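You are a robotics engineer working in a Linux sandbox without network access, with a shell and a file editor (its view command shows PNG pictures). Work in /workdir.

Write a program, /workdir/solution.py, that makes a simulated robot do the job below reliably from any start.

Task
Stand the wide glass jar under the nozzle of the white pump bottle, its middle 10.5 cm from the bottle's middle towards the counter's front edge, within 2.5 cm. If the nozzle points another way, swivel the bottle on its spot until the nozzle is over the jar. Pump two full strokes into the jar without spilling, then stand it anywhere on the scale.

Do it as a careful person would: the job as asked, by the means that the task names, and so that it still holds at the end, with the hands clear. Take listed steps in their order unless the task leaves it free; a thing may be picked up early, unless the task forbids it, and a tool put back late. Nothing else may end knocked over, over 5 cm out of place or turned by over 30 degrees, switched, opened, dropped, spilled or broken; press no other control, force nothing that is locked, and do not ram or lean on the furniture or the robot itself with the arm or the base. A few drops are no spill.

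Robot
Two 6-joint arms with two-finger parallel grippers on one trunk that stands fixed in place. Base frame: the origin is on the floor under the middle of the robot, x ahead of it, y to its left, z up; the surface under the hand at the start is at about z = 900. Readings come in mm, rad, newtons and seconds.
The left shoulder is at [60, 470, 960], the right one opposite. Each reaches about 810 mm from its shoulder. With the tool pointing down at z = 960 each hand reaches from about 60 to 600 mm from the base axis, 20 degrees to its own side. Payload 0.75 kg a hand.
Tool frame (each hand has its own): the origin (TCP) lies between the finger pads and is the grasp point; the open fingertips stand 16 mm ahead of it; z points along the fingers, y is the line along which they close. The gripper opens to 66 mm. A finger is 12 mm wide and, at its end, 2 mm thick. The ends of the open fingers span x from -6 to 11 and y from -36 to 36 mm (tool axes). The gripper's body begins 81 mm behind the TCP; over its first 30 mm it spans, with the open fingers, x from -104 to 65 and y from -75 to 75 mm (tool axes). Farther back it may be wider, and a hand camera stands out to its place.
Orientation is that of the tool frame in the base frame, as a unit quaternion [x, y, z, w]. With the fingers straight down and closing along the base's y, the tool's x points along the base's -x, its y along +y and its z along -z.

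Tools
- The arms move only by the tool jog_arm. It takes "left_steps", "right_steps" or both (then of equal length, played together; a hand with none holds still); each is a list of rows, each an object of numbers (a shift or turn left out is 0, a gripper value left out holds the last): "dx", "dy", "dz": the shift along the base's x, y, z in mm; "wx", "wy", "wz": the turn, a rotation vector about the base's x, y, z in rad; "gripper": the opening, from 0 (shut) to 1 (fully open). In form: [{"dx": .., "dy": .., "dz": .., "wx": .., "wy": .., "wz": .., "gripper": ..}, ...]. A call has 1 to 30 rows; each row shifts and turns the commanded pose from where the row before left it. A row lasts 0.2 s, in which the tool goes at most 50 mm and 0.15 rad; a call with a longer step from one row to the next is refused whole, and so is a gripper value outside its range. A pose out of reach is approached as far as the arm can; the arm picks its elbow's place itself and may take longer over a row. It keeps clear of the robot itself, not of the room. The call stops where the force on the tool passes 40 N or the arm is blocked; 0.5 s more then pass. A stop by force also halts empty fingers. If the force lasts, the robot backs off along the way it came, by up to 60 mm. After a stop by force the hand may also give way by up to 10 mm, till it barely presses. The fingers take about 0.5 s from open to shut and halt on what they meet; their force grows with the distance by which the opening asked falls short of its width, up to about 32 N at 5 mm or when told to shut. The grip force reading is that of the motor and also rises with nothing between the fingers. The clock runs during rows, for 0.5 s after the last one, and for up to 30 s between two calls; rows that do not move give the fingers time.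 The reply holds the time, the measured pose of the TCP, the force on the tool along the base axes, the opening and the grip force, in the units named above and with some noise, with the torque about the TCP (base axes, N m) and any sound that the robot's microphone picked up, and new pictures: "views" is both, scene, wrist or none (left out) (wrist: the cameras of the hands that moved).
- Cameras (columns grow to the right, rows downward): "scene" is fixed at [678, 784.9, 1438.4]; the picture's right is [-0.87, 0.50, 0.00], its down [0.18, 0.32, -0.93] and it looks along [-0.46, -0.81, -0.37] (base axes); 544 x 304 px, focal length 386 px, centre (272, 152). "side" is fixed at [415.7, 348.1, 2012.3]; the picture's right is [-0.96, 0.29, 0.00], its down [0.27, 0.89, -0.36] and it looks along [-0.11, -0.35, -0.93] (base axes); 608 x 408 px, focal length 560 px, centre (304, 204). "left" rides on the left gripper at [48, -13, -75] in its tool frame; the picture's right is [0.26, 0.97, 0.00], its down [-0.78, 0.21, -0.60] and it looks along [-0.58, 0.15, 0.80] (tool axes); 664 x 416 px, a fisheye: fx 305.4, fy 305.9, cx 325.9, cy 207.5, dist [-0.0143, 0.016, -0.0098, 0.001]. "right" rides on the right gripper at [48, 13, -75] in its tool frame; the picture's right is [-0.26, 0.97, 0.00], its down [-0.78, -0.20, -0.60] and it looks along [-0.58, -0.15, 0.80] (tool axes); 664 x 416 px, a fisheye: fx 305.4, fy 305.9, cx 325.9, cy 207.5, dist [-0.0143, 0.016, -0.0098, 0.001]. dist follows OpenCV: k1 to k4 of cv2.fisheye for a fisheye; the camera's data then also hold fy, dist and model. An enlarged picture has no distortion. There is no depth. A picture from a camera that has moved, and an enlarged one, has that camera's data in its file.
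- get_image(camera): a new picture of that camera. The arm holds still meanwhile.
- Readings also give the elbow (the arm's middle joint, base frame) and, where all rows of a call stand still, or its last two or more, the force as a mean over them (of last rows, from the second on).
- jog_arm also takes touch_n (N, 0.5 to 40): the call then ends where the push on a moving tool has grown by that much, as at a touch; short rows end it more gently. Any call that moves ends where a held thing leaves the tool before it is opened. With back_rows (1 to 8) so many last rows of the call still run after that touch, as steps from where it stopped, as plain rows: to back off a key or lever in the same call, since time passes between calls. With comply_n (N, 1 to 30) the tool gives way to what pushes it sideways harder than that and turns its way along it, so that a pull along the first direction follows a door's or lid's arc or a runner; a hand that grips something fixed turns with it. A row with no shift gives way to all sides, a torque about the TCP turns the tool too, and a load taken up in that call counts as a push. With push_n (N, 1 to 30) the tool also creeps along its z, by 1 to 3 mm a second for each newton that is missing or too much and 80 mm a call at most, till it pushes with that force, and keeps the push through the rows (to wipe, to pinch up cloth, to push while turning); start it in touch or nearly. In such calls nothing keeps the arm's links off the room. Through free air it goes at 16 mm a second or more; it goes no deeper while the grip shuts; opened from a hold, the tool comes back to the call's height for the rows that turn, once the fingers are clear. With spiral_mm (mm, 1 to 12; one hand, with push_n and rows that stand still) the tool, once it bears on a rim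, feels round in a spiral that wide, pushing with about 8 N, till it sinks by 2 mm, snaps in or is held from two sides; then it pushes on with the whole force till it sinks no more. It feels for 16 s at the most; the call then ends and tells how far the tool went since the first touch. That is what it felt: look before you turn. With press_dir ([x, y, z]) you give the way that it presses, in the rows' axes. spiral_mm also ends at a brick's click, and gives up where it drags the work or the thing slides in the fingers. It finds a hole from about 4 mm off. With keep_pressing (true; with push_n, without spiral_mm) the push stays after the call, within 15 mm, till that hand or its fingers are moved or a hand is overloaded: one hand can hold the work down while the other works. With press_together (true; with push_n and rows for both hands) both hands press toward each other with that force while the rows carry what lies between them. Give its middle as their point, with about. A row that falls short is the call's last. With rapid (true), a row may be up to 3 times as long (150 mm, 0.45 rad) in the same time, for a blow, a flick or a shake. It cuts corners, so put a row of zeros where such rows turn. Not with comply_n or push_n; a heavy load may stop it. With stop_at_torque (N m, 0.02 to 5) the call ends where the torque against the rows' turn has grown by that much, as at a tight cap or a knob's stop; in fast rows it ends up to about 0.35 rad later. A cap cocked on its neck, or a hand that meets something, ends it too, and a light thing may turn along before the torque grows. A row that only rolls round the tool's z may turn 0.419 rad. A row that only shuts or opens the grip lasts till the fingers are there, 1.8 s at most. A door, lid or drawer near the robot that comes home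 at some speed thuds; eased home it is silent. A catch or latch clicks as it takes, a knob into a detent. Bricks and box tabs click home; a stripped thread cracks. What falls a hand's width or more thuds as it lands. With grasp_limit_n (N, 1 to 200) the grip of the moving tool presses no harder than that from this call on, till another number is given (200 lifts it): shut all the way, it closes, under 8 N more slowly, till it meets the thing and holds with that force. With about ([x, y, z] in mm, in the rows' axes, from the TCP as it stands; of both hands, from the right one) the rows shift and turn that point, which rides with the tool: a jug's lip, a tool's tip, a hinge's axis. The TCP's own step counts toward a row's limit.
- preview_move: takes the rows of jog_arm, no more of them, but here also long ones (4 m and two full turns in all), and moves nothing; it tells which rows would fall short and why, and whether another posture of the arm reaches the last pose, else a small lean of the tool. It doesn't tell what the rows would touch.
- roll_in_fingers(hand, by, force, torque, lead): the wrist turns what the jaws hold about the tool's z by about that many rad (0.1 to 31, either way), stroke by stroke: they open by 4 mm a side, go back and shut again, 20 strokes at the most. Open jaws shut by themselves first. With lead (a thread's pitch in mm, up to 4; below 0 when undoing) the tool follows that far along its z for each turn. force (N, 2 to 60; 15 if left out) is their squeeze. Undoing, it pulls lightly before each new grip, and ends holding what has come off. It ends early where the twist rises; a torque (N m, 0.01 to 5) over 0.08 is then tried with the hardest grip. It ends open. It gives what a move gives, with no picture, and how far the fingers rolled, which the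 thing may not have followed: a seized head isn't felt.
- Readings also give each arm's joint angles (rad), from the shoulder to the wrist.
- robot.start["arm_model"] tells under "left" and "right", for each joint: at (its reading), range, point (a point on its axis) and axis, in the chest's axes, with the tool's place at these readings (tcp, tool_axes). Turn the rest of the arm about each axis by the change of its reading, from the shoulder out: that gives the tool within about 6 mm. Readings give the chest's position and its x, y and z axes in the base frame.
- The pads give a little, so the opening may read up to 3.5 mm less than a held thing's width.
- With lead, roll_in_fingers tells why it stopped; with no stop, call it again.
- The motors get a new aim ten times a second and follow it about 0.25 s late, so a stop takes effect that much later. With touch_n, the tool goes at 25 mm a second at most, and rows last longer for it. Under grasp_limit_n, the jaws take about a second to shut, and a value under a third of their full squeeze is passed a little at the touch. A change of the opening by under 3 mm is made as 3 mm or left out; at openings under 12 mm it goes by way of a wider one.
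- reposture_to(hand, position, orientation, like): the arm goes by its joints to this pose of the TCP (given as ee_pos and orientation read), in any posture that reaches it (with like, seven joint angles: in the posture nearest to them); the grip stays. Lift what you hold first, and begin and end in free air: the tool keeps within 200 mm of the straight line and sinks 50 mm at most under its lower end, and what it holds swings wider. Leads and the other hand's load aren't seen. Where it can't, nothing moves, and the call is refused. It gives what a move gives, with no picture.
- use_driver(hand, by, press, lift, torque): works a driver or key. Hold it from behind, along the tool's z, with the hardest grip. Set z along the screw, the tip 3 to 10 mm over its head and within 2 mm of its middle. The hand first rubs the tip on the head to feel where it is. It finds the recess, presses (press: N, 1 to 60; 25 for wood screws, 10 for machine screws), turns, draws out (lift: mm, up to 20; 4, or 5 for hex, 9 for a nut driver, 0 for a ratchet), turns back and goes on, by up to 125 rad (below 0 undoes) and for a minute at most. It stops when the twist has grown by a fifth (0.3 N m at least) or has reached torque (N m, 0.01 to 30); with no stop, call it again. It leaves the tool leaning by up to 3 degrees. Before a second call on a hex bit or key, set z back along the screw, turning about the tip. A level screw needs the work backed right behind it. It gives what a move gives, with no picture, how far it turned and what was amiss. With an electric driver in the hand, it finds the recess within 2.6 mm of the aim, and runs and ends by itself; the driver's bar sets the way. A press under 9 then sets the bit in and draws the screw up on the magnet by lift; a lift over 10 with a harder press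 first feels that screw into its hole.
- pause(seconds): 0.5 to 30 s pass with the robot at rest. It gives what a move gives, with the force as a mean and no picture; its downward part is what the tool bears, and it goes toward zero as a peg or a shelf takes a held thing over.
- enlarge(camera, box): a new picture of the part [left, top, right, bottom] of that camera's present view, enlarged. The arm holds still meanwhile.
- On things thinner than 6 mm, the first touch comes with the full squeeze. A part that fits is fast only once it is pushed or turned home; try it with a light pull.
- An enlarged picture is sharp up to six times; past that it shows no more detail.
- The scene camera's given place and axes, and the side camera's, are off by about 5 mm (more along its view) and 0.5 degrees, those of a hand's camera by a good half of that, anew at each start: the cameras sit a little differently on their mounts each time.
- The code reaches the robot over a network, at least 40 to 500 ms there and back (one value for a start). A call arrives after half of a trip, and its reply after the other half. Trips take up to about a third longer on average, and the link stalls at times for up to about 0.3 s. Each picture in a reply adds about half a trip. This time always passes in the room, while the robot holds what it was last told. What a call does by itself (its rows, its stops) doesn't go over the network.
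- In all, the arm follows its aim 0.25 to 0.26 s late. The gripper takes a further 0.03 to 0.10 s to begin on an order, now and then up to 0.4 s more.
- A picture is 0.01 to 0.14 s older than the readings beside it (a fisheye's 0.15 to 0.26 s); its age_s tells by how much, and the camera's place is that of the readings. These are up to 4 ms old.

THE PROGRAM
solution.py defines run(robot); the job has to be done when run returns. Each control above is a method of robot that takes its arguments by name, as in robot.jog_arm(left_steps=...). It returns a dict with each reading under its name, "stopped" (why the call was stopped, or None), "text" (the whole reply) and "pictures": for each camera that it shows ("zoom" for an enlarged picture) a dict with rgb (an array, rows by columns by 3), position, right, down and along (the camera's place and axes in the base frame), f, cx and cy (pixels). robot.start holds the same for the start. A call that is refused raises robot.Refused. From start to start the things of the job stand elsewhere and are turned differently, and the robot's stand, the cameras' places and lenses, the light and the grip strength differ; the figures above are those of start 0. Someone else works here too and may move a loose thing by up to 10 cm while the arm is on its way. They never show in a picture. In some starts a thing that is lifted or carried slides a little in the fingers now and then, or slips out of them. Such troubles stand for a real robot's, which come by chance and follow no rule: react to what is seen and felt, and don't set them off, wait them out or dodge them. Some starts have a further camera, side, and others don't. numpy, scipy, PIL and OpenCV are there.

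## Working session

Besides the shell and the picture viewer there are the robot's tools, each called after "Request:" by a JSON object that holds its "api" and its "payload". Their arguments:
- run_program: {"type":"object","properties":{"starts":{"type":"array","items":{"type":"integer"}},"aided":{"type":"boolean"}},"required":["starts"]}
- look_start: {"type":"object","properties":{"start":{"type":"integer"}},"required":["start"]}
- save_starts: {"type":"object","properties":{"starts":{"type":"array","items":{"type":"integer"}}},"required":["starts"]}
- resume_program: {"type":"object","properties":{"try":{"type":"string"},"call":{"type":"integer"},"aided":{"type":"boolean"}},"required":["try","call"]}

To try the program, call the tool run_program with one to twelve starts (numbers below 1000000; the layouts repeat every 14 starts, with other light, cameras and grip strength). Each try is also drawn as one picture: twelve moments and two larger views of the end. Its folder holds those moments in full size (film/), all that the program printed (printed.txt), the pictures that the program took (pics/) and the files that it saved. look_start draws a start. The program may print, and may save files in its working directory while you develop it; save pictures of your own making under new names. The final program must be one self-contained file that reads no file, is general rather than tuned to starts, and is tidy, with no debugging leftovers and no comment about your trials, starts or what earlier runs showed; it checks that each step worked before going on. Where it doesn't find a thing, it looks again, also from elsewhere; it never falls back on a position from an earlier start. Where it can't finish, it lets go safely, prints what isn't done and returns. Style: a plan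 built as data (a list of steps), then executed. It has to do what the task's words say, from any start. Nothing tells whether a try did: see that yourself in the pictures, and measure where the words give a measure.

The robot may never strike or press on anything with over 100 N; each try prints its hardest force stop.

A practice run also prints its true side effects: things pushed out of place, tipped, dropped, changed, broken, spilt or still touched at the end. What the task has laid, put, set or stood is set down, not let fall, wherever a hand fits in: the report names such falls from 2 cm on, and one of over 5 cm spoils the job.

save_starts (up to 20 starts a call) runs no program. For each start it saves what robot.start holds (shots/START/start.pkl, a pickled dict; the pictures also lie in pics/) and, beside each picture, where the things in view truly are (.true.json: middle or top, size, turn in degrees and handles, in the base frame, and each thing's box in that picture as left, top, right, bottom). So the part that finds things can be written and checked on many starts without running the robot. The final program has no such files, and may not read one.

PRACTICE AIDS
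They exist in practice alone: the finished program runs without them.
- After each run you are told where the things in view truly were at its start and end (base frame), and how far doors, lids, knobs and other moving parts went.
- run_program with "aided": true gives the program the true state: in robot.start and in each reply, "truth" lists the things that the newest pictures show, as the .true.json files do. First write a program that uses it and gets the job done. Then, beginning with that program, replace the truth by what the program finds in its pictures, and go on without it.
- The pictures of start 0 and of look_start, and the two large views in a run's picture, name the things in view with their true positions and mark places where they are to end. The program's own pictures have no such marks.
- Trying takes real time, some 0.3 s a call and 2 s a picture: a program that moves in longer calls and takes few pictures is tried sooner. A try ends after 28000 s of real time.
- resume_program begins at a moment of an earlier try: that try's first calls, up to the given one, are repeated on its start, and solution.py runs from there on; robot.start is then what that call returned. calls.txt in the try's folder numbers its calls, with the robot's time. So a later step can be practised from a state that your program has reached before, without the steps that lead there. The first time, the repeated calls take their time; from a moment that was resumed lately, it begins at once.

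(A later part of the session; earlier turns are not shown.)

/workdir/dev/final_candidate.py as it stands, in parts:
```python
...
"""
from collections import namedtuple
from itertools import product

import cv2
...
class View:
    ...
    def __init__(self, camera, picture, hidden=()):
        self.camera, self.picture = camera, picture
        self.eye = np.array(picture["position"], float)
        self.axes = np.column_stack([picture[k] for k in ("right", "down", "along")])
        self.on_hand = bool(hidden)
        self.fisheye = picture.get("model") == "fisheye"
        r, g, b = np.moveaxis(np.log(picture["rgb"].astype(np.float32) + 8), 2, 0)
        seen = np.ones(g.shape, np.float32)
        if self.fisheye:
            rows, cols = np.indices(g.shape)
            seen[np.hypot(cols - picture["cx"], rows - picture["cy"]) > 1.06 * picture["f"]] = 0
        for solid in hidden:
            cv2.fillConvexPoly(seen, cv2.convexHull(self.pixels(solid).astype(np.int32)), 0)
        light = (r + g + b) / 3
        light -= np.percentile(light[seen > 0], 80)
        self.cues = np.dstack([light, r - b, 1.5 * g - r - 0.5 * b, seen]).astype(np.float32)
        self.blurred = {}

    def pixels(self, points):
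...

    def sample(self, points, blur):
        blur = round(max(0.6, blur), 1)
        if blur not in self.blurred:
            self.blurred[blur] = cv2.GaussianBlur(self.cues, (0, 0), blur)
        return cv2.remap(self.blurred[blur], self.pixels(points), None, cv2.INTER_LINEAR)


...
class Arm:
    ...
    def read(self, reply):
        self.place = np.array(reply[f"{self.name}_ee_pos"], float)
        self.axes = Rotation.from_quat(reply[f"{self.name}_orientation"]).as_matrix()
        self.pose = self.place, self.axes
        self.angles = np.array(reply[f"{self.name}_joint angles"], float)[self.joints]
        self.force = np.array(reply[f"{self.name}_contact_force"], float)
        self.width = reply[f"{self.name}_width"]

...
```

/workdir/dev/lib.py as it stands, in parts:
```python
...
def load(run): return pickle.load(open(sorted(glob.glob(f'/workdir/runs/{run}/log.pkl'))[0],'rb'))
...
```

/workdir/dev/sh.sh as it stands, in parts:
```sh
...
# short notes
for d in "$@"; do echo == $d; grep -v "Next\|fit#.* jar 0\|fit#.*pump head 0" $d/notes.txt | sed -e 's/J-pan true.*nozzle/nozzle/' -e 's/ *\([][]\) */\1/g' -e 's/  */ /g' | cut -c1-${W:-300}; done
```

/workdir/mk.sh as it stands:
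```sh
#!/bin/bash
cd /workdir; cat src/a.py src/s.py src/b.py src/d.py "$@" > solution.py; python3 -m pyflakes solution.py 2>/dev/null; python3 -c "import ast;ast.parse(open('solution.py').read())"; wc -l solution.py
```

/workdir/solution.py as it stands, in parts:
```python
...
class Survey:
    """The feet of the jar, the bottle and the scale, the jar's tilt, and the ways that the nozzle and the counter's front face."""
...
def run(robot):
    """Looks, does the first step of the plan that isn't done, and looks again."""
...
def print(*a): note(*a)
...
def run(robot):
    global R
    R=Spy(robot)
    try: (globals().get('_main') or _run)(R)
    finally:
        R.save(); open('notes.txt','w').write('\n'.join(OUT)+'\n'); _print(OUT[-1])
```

```bash
cd /workdir && ./mk.sh && for d in runs/024_start5[789] runs/024_start6*; do echo == $d; grep "survey#\|stroke \|did not\|Looking\|ended early" $d/notes.txt | sed -e 's/J-pan true.*nozzle/nozzle/' -e 's/ *\([][]\) */\1/g' -e 's/  */ /g' -e "s/\(stroke [0-9.]*: [a-z]*\) .* \([^ ]* [^ ]* [^ ]* q5\)/\1 ... \2/" | cut -c1-150; done
```

```text
856 solution.py
== runs/024_start57
 survey#7 jar[310. -151. 900.]tilt 0 bottle[519. 25.]J-B true[-209. -176.]seen[-208.1 -175.9]nozzle 177/180 front 181[4, 4, 3]
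 survey#36 jar[406. 24. 900.]tilt 0 bottle[519. 25.]J-B true[-113. -1.]seen[-112.7 0.4]nozzle 180/180 front 180[4, 4, 3]
 stroke 21.1: left ... 20.5/19.5/28 21.0/20.0/24 21.1/20.0/35 q5 22 F[3.2 -2.7 34.5]bottle[519. 25.]
 stroke 21.1: left ... 20.5/19.6/24 21.0/20.0/34 21.1/20.0/33 q5 22 F[-0.6 0.5 32.8]bottle[519. 25.]
 survey#94 jar[406. 24. 900.]tilt 0 bottle[519. 25.]J-B true[-113. -1.]seen[-112.4 0.1]nozzle 180/180 front 180[4, 4, 3]
 survey#125 jar[359. 218. 918.]tilt 0 bottle[519. 25.]J-B true[-160. 193.]seen[-158.8 194.4]nozzle 180/180 front 180[4, 4, 3]
== runs/024_start58
 survey#7 jar[331. -161. 900.]tilt 0 bottle[528. 24.]J-B true[-197. -185.]seen[-197.6 -185.1]nozzle 177/180 front 180[4, 4, 3]
 survey#37 jar[425. 40. 900.]tilt 0 bottle[528. 24.]J-B true[-103. 16.]seen[-101.8 16.2]nozzle 177/180 front 180[4, 4, 3]
 survey#63 jar[413. 25. 900.]tilt 0 bottle[528. 24.]J-B true[-115. 1.]seen[-114.7 1.5]nozzle 177/180 front 180[4, 4, 3]
 stroke 23.1: left ... 21.0/18.3/25 22.9/20.0/25 23.1/20.0/27 q5 24 F[-3.4 3.3 26.5]bottle[528. 24.]
 stroke 23.2: left ... 22.9/19.7/29 23.2/20.0/26 23.0/20.0/36 q5 23 F[4.3 -4.9 35.3]bottle[528. 24.]
 survey#115 jar[413. 25. 900.]tilt 0 bottle[528. 24.]J-B true[-115. 1.]seen[-114.8 1.9]nozzle 177/180 front 180[3, 4, 3]
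 survey#146 jar[350. 202. 918.]tilt 0 bottle[528. 24.]J-B true[-178. 178.]seen[-176. 179.7]nozzle 177/180 front 180[3, 4, 3]
== runs/024_start59
 survey#7 jar[326. -150. 900.]tilt 0 bottle[537. 13.]J-B true[-211. -163.]seen[-210.3 -164.3]nozzle 180/180 front 181[4, 4, 3]
 survey#35 jar[435. 17. 900.]tilt 0 bottle[537. 13.]J-B true[-102. 4.]seen[-102.1 4.8]nozzle 180/180 front 181[4, 4, 3]
 stroke 20.3: left ... 19.6/19.9/26 19.8/20.0/23 20.3/20.0/30 q5 23 F[1. 0.1 29.5]bottle[537. 13.]
 stroke 20.6: left ... 18.4/17.8/24 20.5/19.9/25 20.6/20.0/23 q5 25 F[-6.4 6.7 21.5]bottle[537. 13.]
 survey#88 jar[435. 17. 900.]tilt 0 bottle[537. 13.]J-B true[-102. 4.]seen[-99.1 2.9]nozzle 180/180 front 181[4, 4, 3]
 survey#118 jar[365. 203. 918.]tilt 0 bottle[537. 13.]J-B true[-172. 190.]seen[-169.8 189.3]nozzle 183/180 front 181[4, 4, 3]
== runs/024_start60
 survey#7 jar[325. -120. 900.]tilt 0 bottle[552. 35.]J-B true[-227. -155.]seen[-228. -158.3]nozzle 180/180 front 180[4, 4, 3]
That did not work: the jar is not where it was.
 survey#23 jar[282. -209. 900.]tilt 0 bottle[552. 35.]J-B true[-270. -244.]seen[-270.2 -248.9]nozzle 183/180 front 180[4, 4, 3]
 survey#55 jar[447. 32. 900.]tilt 0 bottle[552. 35.]J-B true[-105. -3.]seen[-104. -4.7]nozzle 180/180 front 180[4, 4, 3]
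 stroke 21.5: left ... 21.0/20.0/18 21.4/20.0/31 21.5/20.0/30 q5 22 F[3.4 -2.4 29.7]bottle[552. 35.]
 stroke 20.1: left ... 18.3/18.5/19 20.1/20.0/20 20.1/20.0/35 q5 22 F[10.3 -9.4 32.2]bottle[552. 35.]
 survey#108 jar[447. 32. 900.]tilt 0 bottle[552. 35.]J-B true[-105. -3.]seen[-104.4 -5.1]nozzle 183/180 front 180[4, 4, 3]
 survey#140 jar[374. 256. 918.]tilt 0 bottle[552. 35.]J-B true[-178. 221.]seen[-177.6 222.6]nozzle 183/180 front 180[4, 4, 3]
== runs/024_start61
 survey#7 jar[293. -170. 900.]tilt 0 bottle[522. 19.]J-B true[-229. -189.]seen[-230.1 -188.3]nozzle 180/180 front 181[4, 4, 3]
 survey#37 jar[416. 10. 900.]tilt 0 bottle[522. 19.]J-B true[-106. -9.]seen[-105.5 -8.2]nozzle 177/180 front 181[4, 4, 3]
 stroke 22.1: left ... 20.5/19.2/23 21.9/20.0/26 22.1/20.0/29 q5 24 F[-4.5 4.6 28.4]bottle[522. 19.]
 stroke 21.2: left ... 20.4/20.0/24 21.2/20.0/28 21.2/20.0/32 q5 23 F[2.6 -2.7 31.6]bottle[522. 19.]
 survey#92 jar[416. 10. 900.]tilt 0 bottle[522. 19.]J-B true[-106. -9.]seen[-105.4 -8.8]nozzle 180/180 front 180[4, 4, 3]
 survey#121 jar[358. 198. 918.]tilt 0 bottle[522. 19.]J-B true[-164. 179.]seen[-163.6 181.9]nozzle 180/180 front 180[4, 4, 3]
== runs/024_start62
 survey#7 jar[295. -118. 900.]tilt 0 bottle[528. 63.]J-B true[-233. -181.]seen[-230.1 -182.]nozzle 180/180 front 180[4, 4, 3]
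That did not work: the jar is not where it was.
 survey#26 jar[301. -178. 900.]tilt 0 bottle[528. 63.]J-B true[-227. -241.]seen[-225.2 -242.7]nozzle 180/180 front 180[4, 4, 3]
 survey#57 jar[420. 63. 900.]tilt 0 bottle[528. 63.]J-B true[-108. 0.]seen[-105.7 2.2]nozzle 180/180 front 180[4, 4, 2]
 stroke 22.5: left ... 21.7/19.5/21 22.5/20.0/27 22.5/20.0/35 q5 23 F[4.2 -3.6 34.6]bottle[529. 62.]
 stroke 21.7: left ... 20.6/20.0/27 21.5/20.0/27 21.7/20.0/30 q5 23 F[-7.6 7.4 28.2]bottle[528. 63.]
 survey#110 jar[420. 63. 900.]tilt 0 bottle[527. 64.]J-B true[-107. -1.]seen[-105.6 0.8]nozzle 180/180 front 180[4, 4, 3]
 survey#140 jar[348. 251. 918.]tilt 0 bottle[527. 64.]J-B true[-179. 187.]seen[-176.6 188.3]nozzle 180/180 front 180[4, 4, 3]
```

```bash
cd /workdir && cmp solution.py dev/final_candidate.py && grep -c "truth\|pickle\|open(" solution.py; python3 -c "import ast;ast.parse(open('solution.py').read());print('ok')"
```

```text
0
ok
```

Request:
{"api": "run_program", "payload": {"starts": [105,106,107,108,109,110,111]}}

```text
start 105: the program ran to its end; ended at 211 s after 124 calls; force stops 0; side effects: none; picture: runs/025_start105/film.png
truly, at the start (base frame, mm): rinsing jar middle [371.0, -112.0, 957.0], turned -96.0 degrees; supply counter top [490.0, 50.0, 900.0], turned -90.0 degrees; pouring medium pump middle [503.0, 35.0, 1114.0], slid to -0.0 (shut 0.0, open 20.0); kitchen scale pan top [368.0, 267.0, 918.0], turned -90.0 degrees; lid middle [409.0, 423.0, 1041.0], turned -67.0 degrees; lid middle [418.0, 518.0, 1041.0], turned -98.0 degrees; large paint bottle middle [409.0, 423.0, 974.0], turned -67.0 degrees; large paint bottle middle [418.0, 518.0, 974.0], turned -98.0 degrees; lid middle [440.0, 643.0, 1041.0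], turned -94.0 degrees; large paint bottle middle [440.0, 643.0, 974.0], turned -94.0 degrees; kitchen scale middle [350.0, 267.0, 909.0], turned -90.0 degrees; painting rag middle [531.0, -511.0, 901.0], its own corners [[360.0, -369.0, 902.0], [389.0, -671.0, 902.0], [692.0, -647.0, 901.0], [663.0, -346.0, 901.0]], 100% lying open; kitchen scale tare button middle [264.0, 212.0, 919.0], slid to -0.0 (shut 0.0, open 2.0); art brush middle [635.0, -269.0, 1026.0], turned -72.0 degrees; art brush middle [645.0, -262.0, 1026.0], turned -40.0 degrees; top supply chest drawer middle [475.0, -403.0, 779.0], slid to 0.0 (shut 0.0, open 475.0)
truly, at the end (base frame, mm): rinsing jar middle [363.0, 275.0, 975.0], turned -69.0 degrees; supply counter top [490.0, 50.0, 900.0], turned -90.0 degrees; pouring medium pump middle [503.0, 35.0, 1115.0], slid to -0.0 (shut 0.0, open 20.0); kitchen scale pan top [368.0, 267.0, 918.0], turned -90.0 degrees; lid middle [409.0, 423.0, 1041.0], turned -67.0 degrees; lid middle [418.0, 518.0, 1041.0], turned -98.0 degrees; large paint bottle middle [409.0, 423.0, 974.0], turned -67.0 degrees; kitchen scale tare button middle [264.0, 212.0, 919.0], slid to -0.0 (shut 0.0, open 2.0); kitchen scale middle [350.0, 267.0, 909.0], turned -90.0 degrees; large paint bottle middle [418.0, 518.0, 974.0], turned -98.0 degrees; pouring medium bottle middle [520.0, 35.0, 991.0], turned -90.0 degrees; lid middle [440.0, 643.0, 1041.0], turned -94.0 degrees
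truly, parts that move: pouring medium pump slides from 0 (shut) to 20 (open) mm: -0 at the start, -0 to 20 on the way, -0 at the end; kitchen scale tare button slides from 0 (shut) to 2 (open) mm: -0 at the start, -0 to -0 on the way, -0 at the end; top supply chest drawer slides from 0 (shut) to 475 (open) mm: 0 at the start, 0 to 0 on the way, 0 at the end
Next: stand the jar in front of the bottle.
Next: pump two full strokes.
Next: stand the jar on the scale.
The job is done.

start 106: the program ran to its end; ended at 232 s after 123 calls; force stops 0; side effects: none; picture: runs/025_start106/film.png
truly, at the start (base frame, mm): rinsing jar middle [296.0, -162.0, 957.0], turned -1.0 degrees; supply counter top [490.0, 0.0, 900.0], turned -90.0 degrees; pouring medium pump middle [519.0, 15.0, 1114.0], slid to -0.0 (shut 0.0, open 20.0); kitchen scale pan top [368.0, 200.0, 918.0], turned -90.0 degrees; lid middle [418.0, 451.0, 1041.0], turned -98.0 degrees; lid middle [409.0, 356.0, 1041.0], turned -67.0 degrees; lid middle [440.0, 576.0, 1041.0], turned -93.0 degrees; large paint bottle middle [418.0, 451.0, 974.0], turned -98.0 degrees; large paint bottle middle [409.0, 356.0, 974.0], turned -67.0 degrees; large paint bottle middle [440.0, 576.0, 974.0], turned -93.0 degrees; painting rag middle [531.0, -561.0, 901.0], its own corners [[360.0, -419.0, 902.0], [389.0, -721.0, 902.0], [692.0, -697.0, 901.0], [663.0, -396.0, 901.0]], 100% lying open; kitchen scale middle [350.0, 200.0, 909.0], turned -90.0 degrees; art brush middle [635.0, -319.0, 1026.0], turned -72.0 degrees; art brush middle [645.0, -312.0, 1026.0], turned -40.0 degrees; kitchen scale tare button middle [264.0, 145.0, 919.0], slid to -0.0 (shut 0.0, open 2.0); art brush middle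 [643.0, -285.0, 1024.0], turned 5.0 degrees
truly, at the end (base frame, mm): rinsing jar middle [365.0, 201.0, 975.0], turned 7.0 degrees; supply counter top [490.0, 0.0, 900.0], turned -90.0 degrees; pouring medium pump middle [519.0, 15.0, 1115.0], slid to -0.0 (shut 0.0, open 20.0); kitchen scale pan top [368.0, 200.0, 918.0], turned -90.0 degrees; lid middle [409.0, 356.0, 1041.0], turned -67.0 degrees; lid middle [418.0, 451.0, 1041.0], turned -98.0 degrees; large paint bottle middle [409.0, 356.0, 974.0], turned -67.0 degrees; large paint bottle middle [418.0, 451.0, 974.0], turned -98.0 degrees; kitchen scale tare button middle [264.0, 145.0, 919.0], slid to -0.0 (shut 0.0, open 2.0); kitchen scale middle [350.0, 200.0, 909.0], turned -90.0 degrees; lid middle [440.0, 576.0, 1041.0], turned -93.0 degrees; pouring medium bottle middle [536.0, 15.0, 991.0], turned -90.0 degrees; large paint bottle middle [440.0, 576.0, 974.0], turned -93.0 degrees
truly, parts that move: pouring medium pump slides from 0 (shut) to 20 (open) mm: -0 at the start, -0 to 20 on the way, -0 at the end; kitchen scale tare button slides from 0 (shut) to 2 (open) mm: -0 at the start, -0 to -0 on the way, -0 at the end
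Next: stand the jar in front of the bottle.
Next: pump two full strokes.
Next: stand the jar on the scale.
The job is done.

start 107: the program ran to its end; ended at 184 s after 127 calls; force stops 0; side effects: none; picture: runs/025_start107/film.png
truly, at the start (base frame, mm): rinsing jar middle [387.0, -163.0, 957.0], turned -175.0 degrees; pouring medium pump middle [558.0, 15.0, 1114.0], slid to -0.0 (shut 0.0, open 20.0); kitchen scale pan top [418.0, 207.0, 918.0], turned -90.0 degrees; lid middle [468.0, 458.0, 1041.0], turned -98.0 degrees; lid middle [459.0, 363.0, 1041.0], turned -67.0 degrees; lid middle [490.0, 584.0, 1041.0], turned -94.0 degrees; large paint bottle middle [468.0, 458.0, 974.0], turned -98.0 degrees; large paint bottle middle [459.0, 363.0, 974.0], turned -67.0 degrees; large paint bottle middle [490.0, 584.0, 974.0], turned -94.0 degrees; kitchen scale middle [400.0, 207.0, 909.0], turned -90.0 degrees; painting rag middle [581.0, -561.0, 901.0], its own corners [[410.0, -419.0, 902.0], [439.0, -721.0, 902.0], [742.0, -697.0, 901.0], [713.0, -396.0, 901.0]], 100% lying open; kitchen scale tare button middle [314.0, 152.0, 919.0], slid to -0.0 (shut 0.0, open 2.0); art brush middle [685.0, -319.0, 1026.0], turned -72.0 degrees; art brush middle [695.0, -312.0, 1026.0], turned -40.0 degrees
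truly, at the end (base frame, mm): rinsing jar middle [409.0, 212.0, 975.0], turned -165.0 degrees; supply counter top [540.0, 0.0, 900.0], turned -90.0 degrees; pouring medium pump middle [558.0, 15.0, 1115.0], slid to -0.0 (shut 0.0, open 20.0); kitchen scale pan top [418.0, 207.0, 918.0], turned -90.0 degrees; lid middle [459.0, 363.0, 1041.0], turned -67.0 degrees; lid middle [468.0, 458.0, 1041.0], turned -98.0 degrees; large paint bottle middle [459.0, 363.0, 974.0], turned -67.0 degrees; kitchen scale tare button middle [314.0, 152.0, 919.0], slid to -0.0 (shut 0.0, open 2.0); kitchen scale middle [400.0, 207.0, 909.0], turned -90.0 degrees; large paint bottle middle [468.0, 458.0, 974.0], turned -98.0 degrees; lid middle [490.0, 584.0, 1041.0], turned -94.0 degrees
truly, parts that move: pouring medium pump slides from 0 (shut) to 20 (open) mm: -0 at the start, -0 to 20 on the way, -0 at the end; kitchen scale tare button slides from 0 (shut) to 2 (open) mm: -0 at the start, -0 to -0 on the way, -0 at the end
Next: stand the jar in front of the bottle.
Next: pump two full strokes.
Next: stand the jar on the scale.
The job is done.

start 108: the program ran to its end; ended at 206 s after 137 calls; force stops 0; side effects: none; picture: runs/025_start108/film.png
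truly, at the start (base frame, mm): rinsing jar middle [341.0, -110.0, 957.0], turned -174.0 degrees; supply counter top [490.0, 50.0, 900.0], turned -90.0 degrees; pouring medium pump middle [500.0, 45.0, 1114.0], slid to -0.0 (shut 0.0, open 20.0); kitchen scale pan top [368.0, 250.0, 918.0], turned -90.0 degrees; lid middle [418.0, 501.0, 1041.0], turned -98.0 degrees; lid middle [409.0, 406.0, 1041.0], turned -67.0 degrees; large paint bottle middle [418.0, 501.0, 974.0], turned -98.0 degrees; large paint bottle middle [409.0, 406.0, 974.0], turned -67.0 degrees; lid middle [440.0, 626.0, 1041.0], turned -93.0 degrees; large paint bottle middle [440.0, 626.0, 974.0], turned -93.0 degrees; kitchen scale middle [350.0, 250.0, 909.0], turned -90.0 degrees; painting rag middle [531.0, -511.0, 901.0], its own corners [[360.0, -369.0, 902.0], [389.0, -671.0, 902.0], [692.0, -647.0, 901.0], [663.0, -346.0, 901.0]], 100% lying open; kitchen scale tare button middle [264.0, 195.0, 919.0], slid to -0.0 (shut 0.0, open 2.0); art brush middle [635.0, -269.0, 1026.0], turned -72.0 degrees; art brush middle [645.0, -262.0, 1026.0], turned -40.0 degrees; art brush middle [650.0, -245.0, 1026.0], turned 8.0 degrees
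truly, at the end (base frame, mm): rinsing jar middle [366.0, 254.0, 975.0], turned -174.0 degrees; supply counter top [490.0, 50.0, 900.0], turned -90.0 degrees; pouring medium pump middle [500.0, 45.0, 1115.0], slid to -0.0 (shut 0.0, open 20.0); kitchen scale pan top [368.0, 250.0, 918.0], turned -90.0 degrees; lid middle [409.0, 406.0, 1041.0], turned -67.0 degrees; lid middle [418.0, 501.0, 1041.0], turned -98.0 degrees; large paint bottle middle [409.0, 406.0, 974.0], turned -67.0 degrees; kitchen scale tare button middle [264.0, 195.0, 919.0], slid to -0.0 (shut 0.0, open 2.0); kitchen scale middle [350.0, 250.0, 909.0], turned -90.0 degrees; large paint bottle middle [418.0, 501.0, 974.0], turned -98.0 degrees; lid middle [440.0, 626.0, 1041.0], turned -93.0 degrees; pouring medium bottle middle [517.0, 45.0, 991.0], turned -90.0 degrees
truly, parts that move: pouring medium pump slides from 0 (shut) to 20 (open) mm: -0 at the start, -0 to 20 on the way, -0 at the end; kitchen scale tare button slides from 0 (shut) to 2 (open) mm: -0 at the start, -0 to -0 on the way, -0 at the end
Next: stand the jar in front of the bottle.
Next: pump two full strokes.
Next: stand the jar on the scale.
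That did not work: the left arm stopped in row 6 (left hand): the held thing left the tool; the commanded pose is now the measured one.
Next: stand the jar on the scale.
The job is done.

start 109: the program ran to its end; ended at 194 s after 128 calls; force stops 0; side effects: none; picture: runs/025_start109/film.png
truly, at the start (base frame, mm): rinsing jar middle [360.0, -103.0, 957.0], turned -90.0 degrees; supply counter top [540.0, 50.0, 900.0], turned -90.0 degrees; pouring medium pump middle [576.0, 31.0, 1114.0], slid to -0.0 (shut 0.0, open 20.0); kitchen scale pan top [418.0, 267.0, 918.0], turned -90.0 degrees; lid middle [459.0, 423.0, 1041.0], turned -67.0 degrees; lid middle [468.0, 518.0, 1041.0], turned -98.0 degrees; large paint bottle middle [459.0, 423.0, 974.0], turned -67.0 degrees; large paint bottle middle [468.0, 518.0, 974.0], turned -98.0 degrees; lid middle [490.0, 643.0, 1041.0], turned -94.0 degrees; large paint bottle middle [490.0, 643.0, 974.0], turned -94.0 degrees; kitchen scale middle [400.0, 267.0, 909.0], turned -90.0 degrees; kitchen scale tare button middle [314.0, 212.0, 919.0], slid to -0.0 (shut 0.0, open 2.0); painting rag middle [581.0, -511.0, 901.0], its own corners [[410.0, -369.0, 902.0], [439.0, -671.0, 902.0], [742.0, -647.0, 901.0], [713.0, -346.0, 901.0]], 100% lying open; art brush middle [685.0, -269.0, 1026.0], turned -72.0 degrees
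truly, at the end (base frame, mm): rinsing jar middle [426.0, 249.0, 975.0], turned -72.0 degrees; supply counter top [540.0, 50.0, 900.0], turned -90.0 degrees; pouring medium pump middle [575.0, 31.0, 1115.0], slid to -0.0 (shut 0.0, open 20.0); kitchen scale pan top [418.0, 267.0, 918.0], turned -90.0 degrees; lid middle [459.0, 423.0, 1041.0], turned -67.0 degrees; lid middle [468.0, 518.0, 1041.0], turned -98.0 degrees; kitchen scale tare button middle [314.0, 212.0, 919.0], slid to -0.0 (shut 0.0, open 2.0); large paint bottle middle [459.0, 423.0, 974.0], turned -67.0 degrees; kitchen scale middle [400.0, 267.0, 909.0], turned -90.0 degrees; large paint bottle middle [468.0, 518.0, 974.0], turned -98.0 degrees; lid middle [490.0, 643.0, 1041.0], turned -94.0 degrees
truly, parts that move: pouring medium pump slides from 0 (shut) to 20 (open) mm: -0 at the start, -0 to 20 on the way, -0 at the end; kitchen scale tare button slides from 0 (shut) to 2 (open) mm: -0 at the start, -0 to -0 on the way, -0 at the end; top supply chest drawer slides from 0 (shut) to 475 (open) mm: 0 at the start, 0 to 0 on the way, 0 at the end
Next: stand the jar in front of the bottle.
Next: pump two full strokes.
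Next: stand the jar on the scale.
The job is done.

start 110: the program ran to its end; ended at 170 s after 116 calls; force stops 0; side effects: none; picture: runs/025_start110/film.png
truly, at the start (base frame, mm): rinsing jar middle [310.0, -170.0, 957.0], turned -90.0 degrees; supply counter top [490.0, 0.0, 900.0], turned -90.0 degrees; pouring medium pump middle [513.0, 14.0, 1114.0], slid to -0.0 (shut 0.0, open 20.0); kitchen scale pan top [368.0, 200.0, 918.0], turned -90.0 degrees; lid middle [418.0, 451.0, 1041.0], turned -98.0 degrees; lid middle [409.0, 356.0, 1041.0], turned -67.0 degrees; lid middle [440.0, 576.0, 1041.0], turned -93.0 degrees; large paint bottle middle [418.0, 451.0, 974.0], turned -98.0 degrees; large paint bottle middle [409.0, 356.0, 974.0], turned -67.0 degrees; large paint bottle middle [440.0, 576.0, 974.0], turned -93.0 degrees; painting rag middle [531.0, -561.0, 901.0], its own corners [[360.0, -419.0, 902.0], [389.0, -721.0, 902.0], [692.0, -697.0, 901.0], [663.0, -396.0, 901.0]], 100% lying open; kitchen scale middle [350.0, 200.0, 909.0], turned -90.0 degrees; art brush middle [635.0, -319.0, 1026.0], turned -72.0 degrees; art brush middle [645.0, -312.0, 1026.0], turned -40.0 degrees; kitchen scale tare button middle [264.0, 145.0, 919.0], slid to -0.0 (shut 0.0, open 2.0); art brush middle [643.0, -285.0, 1024.0], turned 5.0 degrees
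truly, at the end (base frame, mm): rinsing jar middle [365.0, 197.0, 975.0], turned -83.0 degrees; supply counter top [490.0, 0.0, 900.0], turned -90.0 degrees; pouring medium pump middle [512.0, 14.0, 1115.0], slid to -0.0 (shut 0.0, open 20.0); kitchen scale pan top [368.0, 200.0, 918.0], turned -90.0 degrees; lid middle [409.0, 356.0, 1041.0], turned -67.0 degrees; lid middle [418.0, 451.0, 1041.0], turned -98.0 degrees; large paint bottle middle [409.0, 356.0, 974.0], turned -67.0 degrees; kitchen scale tare button middle [264.0, 145.0, 919.0], slid to -0.0 (shut 0.0, open 2.0); large paint bottle middle [418.0, 451.0, 974.0], turned -98.0 degrees; kitchen scale middle [350.0, 200.0, 909.0], turned -90.0 degrees; lid middle [440.0, 576.0, 1041.0], turned -93.0 degrees; pouring medium bottle middle [530.0, 14.0, 991.0], turned -90.0 degrees
truly, parts that move: pouring medium pump slides from 0 (shut) to 20 (open) mm: -0 at the start, -0 to 20 on the way, -0 at the end; kitchen scale tare button slides from 0 (shut) to 2 (open) mm: -0 at the start, -0 to -0 on the way, -0 at the end
Next: stand the jar in front of the bottle.
Next: pump two full strokes.
Next: stand the jar on the scale.
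The job is done.

start 111: the program did not end by itself; ended at 63 s after 39 calls; force stops 0; side effects: none; picture: runs/025_start111/film.png
truly, at the start (base frame, mm): rinsing jar middle [322.0, -170.0, 957.0], turned -90.0 degrees; supply counter top [490.0, 0.0, 900.0], turned -90.0 degrees; pouring medium pump middle [505.0, 15.0, 1114.0], slid to -0.0 (shut 0.0, open 20.0); kitchen scale pan top [380.0, 200.0, 918.0], turned -90.0 degrees; lid middle [430.0, 451.0, 1041.0], turned -98.0 degrees; lid middle [421.0, 356.0, 1041.0], turned -67.0 degrees; lid middle [452.0, 576.0, 1041.0], turned -94.0 degrees; large paint bottle middle [430.0, 451.0, 974.0], turned -98.0 degrees; large paint bottle middle [421.0, 356.0, 974.0], turned -67.0 degrees; large paint bottle middle [452.0, 576.0, 974.0], turned -94.0 degrees; painting rag middle [531.0, -561.0, 901.0], its own corners [[360.0, -419.0, 902.0], [389.0, -721.0, 902.0], [692.0, -697.0, 901.0], [663.0, -396.0, 901.0]], 100% lying open; kitchen scale middle [362.0, 200.0, 909.0], turned -90.0 degrees; art brush middle [635.0, -319.0, 1026.0], turned -72.0 degrees; art brush middle [645.0, -312.0, 1026.0], turned -40.0 degrees; kitchen scale tare button middle [276.0, 145.0, 919.0], slid to -0.0 (shut 0.0, open 2.0); art brush middle [643.0, -285.0, 1024.0], turned 5.0 degrees
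truly, at the end (base frame, mm): rinsing jar middle [409.0, 18.0, 957.0], turned -96.0 degrees; supply counter top [490.0, 0.0, 900.0], turned -90.0 degrees; pouring medium pump middle [505.0, 15.0, 1114.0], slid to -0.0 (shut 0.0, open 20.0); kitchen scale pan top [380.0, 200.0, 918.0], turned -90.0 degrees; pouring medium bottle middle [522.0, 15.0, 991.0], turned -90.0 degrees; kitchen scale middle [362.0, 200.0, 909.0], turned -90.0 degrees; lid middle [421.0, 356.0, 1041.0], turned -67.0 degrees; kitchen scale tare button middle [276.0, 145.0, 919.0], slid to -0.0 (shut 0.0, open 2.0); large paint bottle middle [421.0, 356.0, 974.0], turned -67.0 degrees; lid middle [430.0, 451.0, 1041.0], turned -98.0 degrees; art brush middle [643.0, -285.0, 1024.0], turned 5.0 degrees; art brush middle [650.0, -295.0, 1026.0], turned 8.0 degrees; art brush middle [635.0, -319.0, 1026.0], turned -72.0 degrees; art brush middle [645.0, -312.0, 1026.0], turned -40.0 degrees; large paint bottle middle [430.0, 451.0, 974.0], turned -98.0 degrees; tall glass middle [628.0, -299.0, 975.0], turned -90.0 degrees
truly, parts that move: pouring medium pump slides from 0 (shut) to 20 (open) mm: -0 at the start, -0 to -0 on the way, -0 at the end; kitchen scale tare button slides from 0 (shut) to 2 (open) mm: -0 at the start, -0 to -0 on the way, -0 at the end; top supply chest drawer slides from 0 (shut) to 475 (open) mm: 0 at the start, 0 to 0 on the way, 0 at the end
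Next: stand the jar in front of the bottle.
Next: pump two full strokes.
```

```bash
cd /workdir && ls -la runs/025_start111 runs/025_start110 | head -40; cat runs/025_start111/printed.txt; tail -8 runs/025_start111/calls.txt | cut -c1-220; cmp solution.py dev/final_candidate.py && echo same; free -m | head -3
```

```text
runs/025_start110:
total 1424
drwxr-xr-x  4 agent agent    4096 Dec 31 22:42 .
drwxr-xr-x 74 agent agent    4096 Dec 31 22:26 ..
-rw-r--r--  1 agent agent    2205 Jan  1  1970 calls.txt
drwxr-xr-x  2 agent agent    4096 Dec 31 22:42 film
-rw-r--r--  1 agent agent 1387138 Jan  1  1970 film.png
drwxr-xr-x  2 agent agent    4096 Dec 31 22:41 pics
-rw-r--r--  1 agent agent     124 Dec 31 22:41 printed.txt
-rw-r--r--  1 agent agent   41667 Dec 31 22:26 solution.py

runs/025_start111:
total 1416
drwxr-xr-x  4 agent agent    4096 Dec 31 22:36 .
drwxr-xr-x 74 agent agent    4096 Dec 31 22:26 ..
-rw-r--r--  1 agent agent     717 Jan  1  1970 calls.txt
drwxr-xr-x  2 agent agent    4096 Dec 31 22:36 film
-rw-r--r--  1 agent agent 1379308 Jan  1  1970 film.png
drwxr-xr-x  2 agent agent    4096 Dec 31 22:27 pics
-rw-r--r--  1 agent agent      73 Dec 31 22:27 printed.txt
-rw-r--r--  1 agent agent   41667 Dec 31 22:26 solution.py
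Next: stand the jar in front of the bottle.
Next: pump two full strokes.
32 50.5 s get_image
33 50.7 s get_image
34 51.0 s get_image
35 51.3 s get_image
36 57.2 s jog_arm
37 60.4 s jog_arm
38 60.6 s get_image
39 63.1 s jog_arm
same
               total        used        free      shared  buff/cache   available
Mem:            3984         258        3813          13          72        3726
Swap:              0           0           0
```

View /workdir/runs/025_start111/film.png

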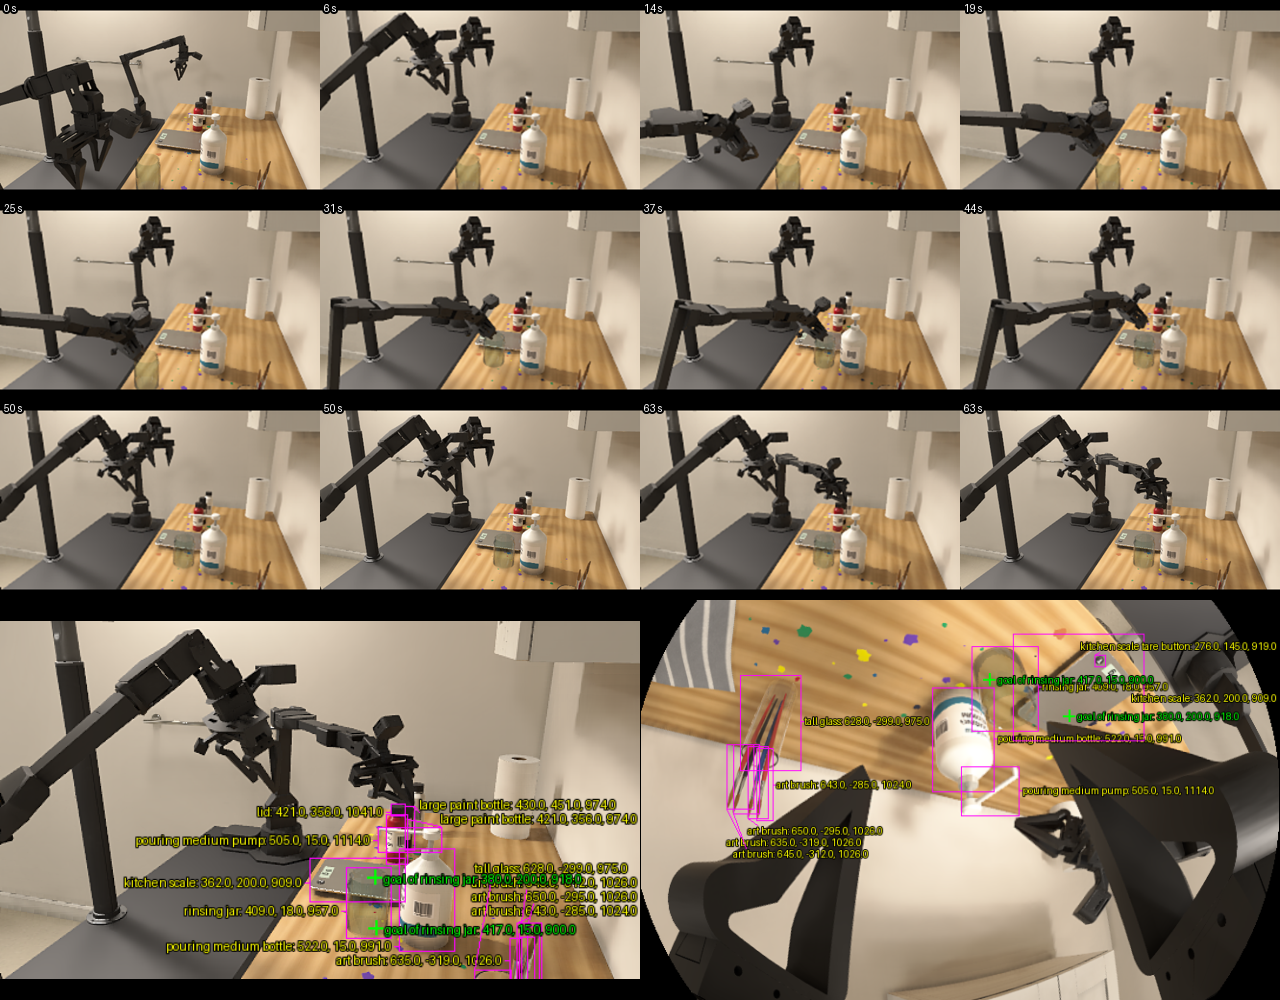

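```bash
cd /workdir && cat > dev/mem.py <<'E'
import pickle,resource,time,sys
sys.path.insert(0,'.')
import solution as S, numpy as np
log=pickle.load(open('runs/024_start57/log.pkl','rb'))
def rss(): return resource.getrusage(resource.RUSAGE_SELF).ru_maxrss/1024
print('loaded',rss())
class Rob:
    def __init__(s): s.start=log[0][2]; s.i=0; s.Refused=RuntimeError
    def __getattr__(s,n):
        def call(**k):
            s.i+=1; t,kk,r=log[s.i]; assert t.split(':')[1]==n,(s.i,t,n); return r
        return call
t=time.process_time(); r=Rob(); S.run(r); print('calls',r.i,'peak MB',rss(),'cpu',time.process_time()-t)
E
python3 dev/mem.py
```

```text
loaded 122.69140625
Next: stand the jar in front of the bottle.
Next: pump two full strokes.
Next: stand the jar on the scale.
The job is done.
calls 124 peak MB 670.35546875 cpu 18.309589126000002
```

```bash
cd /workdir && cat > dev/mem2.py <<'E'
import pickle,resource,time,sys,gc,tracemalloc
sys.path.insert(0,'.')
import solution as S, numpy as np
log=pickle.load(open('runs/024_start57/log.pkl','rb'))
class Rob:
    def __init__(s): s.start=log[0][2]; s.i=0; s.Refused=RuntimeError
    def __getattr__(s,n):
        def call(**k):
            s.i+=1; t,kk,r=log[s.i]; assert t.split(':')[1]==n,(s.i,t,n); return r
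        return call
tracemalloc.start()
f=S.Survey.__init__
def g(self,views):
    tracemalloc.reset_peak(); a=tracemalloc.get_traced_memory()[0]; f(self,views); c,p=tracemalloc.get_traced_memory()
    print('survey before %.0f after %.0f peak %.0f'%(a/1e6,c/1e6,p/1e6),[len(v.blurred) for v in views])
S.Survey.__init__=g
S.run(Rob())
E
python3 dev/mem2.py; python3 -c "
import resource,sys; sys.path.insert(0,'/workdir'); import solution; print(resource.getrusage(resource.RUSAGE_SELF).ru_maxrss/1024)"
```

```text
survey before 16 after 250 peak 295 [10, 10, 18, 20]
Next: stand the jar in front of the bottle.
survey before 265 after 493 peak 552 [9, 9, 17, 21]
Next: pump two full strokes.
survey before 259 after 491 peak 546 [9, 9, 18, 21]
Next: stand the jar on the scale.
survey before 263 after 495 peak 552 [9, 9, 16, 23]
The job is done.
90.92578125
```

```bash
cd /workdir && python3 - <<'E'
p='src/a.py'; s=open(p).read()
s=s.replace("from collections import namedtuple\n","from collections import namedtuple\nfrom functools import lru_cache\n")
s=s.replace("""        self.blurred = {}
""","")
s=s.replace("""    def sample(self, points, blur):
        blur = round(max(0.6, blur), 1)
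        if blur not in self.blurred:
            self.blurred[blur] = cv2.GaussianBlur(self.cues, (0, 0), blur)
        return cv2.remap(self.blurred[blur], self.pixels(points), None, cv2.INTER_LINEAR)
""","""    @lru_cache(maxsize=8)
    def blurred(self, blur):
        return cv2.GaussianBlur(self.cues, (0, 0), blur)

    def sample(self, points, blur):
        return cv2.remap(self.blurred(round(max(0.6, blur), 1)), self.pixels(points), None, cv2.INTER_LINEAR)
""")
open(p,'w').write(s)
E
./mk.sh; diff dev/final_candidate.py solution.py
cat > dev/mem.py <<'E'
import pickle,resource,time,sys
sys.path.insert(0,'.')
import solution as S, numpy as np
log=pickle.load(open(sys.argv[1]+'/log.pkl','rb'))
def rss(): return resource.getrusage(resource.RUSAGE_SELF).ru_maxrss/1024
print('loaded',rss())
class Rob:
    def __init__(s): s.start=log[0][2]; s.i=0; s.Refused=RuntimeError; s.diff=0
    def __getattr__(s,n):
        def call(**k):
            s.i+=1; t,kk,r=log[s.i]; assert t.split(':')[1]==n,(s.i,t,n); s.diff+=k!=kk; return r
        return call
t=time.process_time(); r=Rob(); S.run(r); print('calls',r.i,'differing',r.diff,'peak MB',rss(),'cpu',time.process_time()-t)
E
for r in 024_start57 024_start60; do python3 dev/mem.py runs/$r | grep -v Next; done
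```

```text
857 solution.py
5a6
> from functools import lru_cache
86d86
<         self.blurred = {}
102a103,106
>     @lru_cache(maxsize=8)
>     def blurred(self, blur):
>         return cv2.GaussianBlur(self.cues, (0, 0), blur)
> 
104,107c108
<         blur = round(max(0.6, blur), 1)
<         if blur not in self.blurred:
<             self.blurred[blur] = cv2.GaussianBlur(self.cues, (0, 0), blur)
<         return cv2.remap(self.blurred[blur], self.pixels(points), None, cv2.INTER_LINEAR)
---
>         return cv2.remap(self.blurred(round(max(0.6, blur), 1)), self.pixels(points), None, cv2.INTER_LINEAR)
loaded 122.9453125
The job is done.
calls 124 differing 0 peak MB 268.75390625 cpu 18.932465775
loaded 129.2109375
That did not work: the jar is not where it was.
The job is done.
calls 139 differing 0 peak MB 277.90234375 cpu 23.743030288
```

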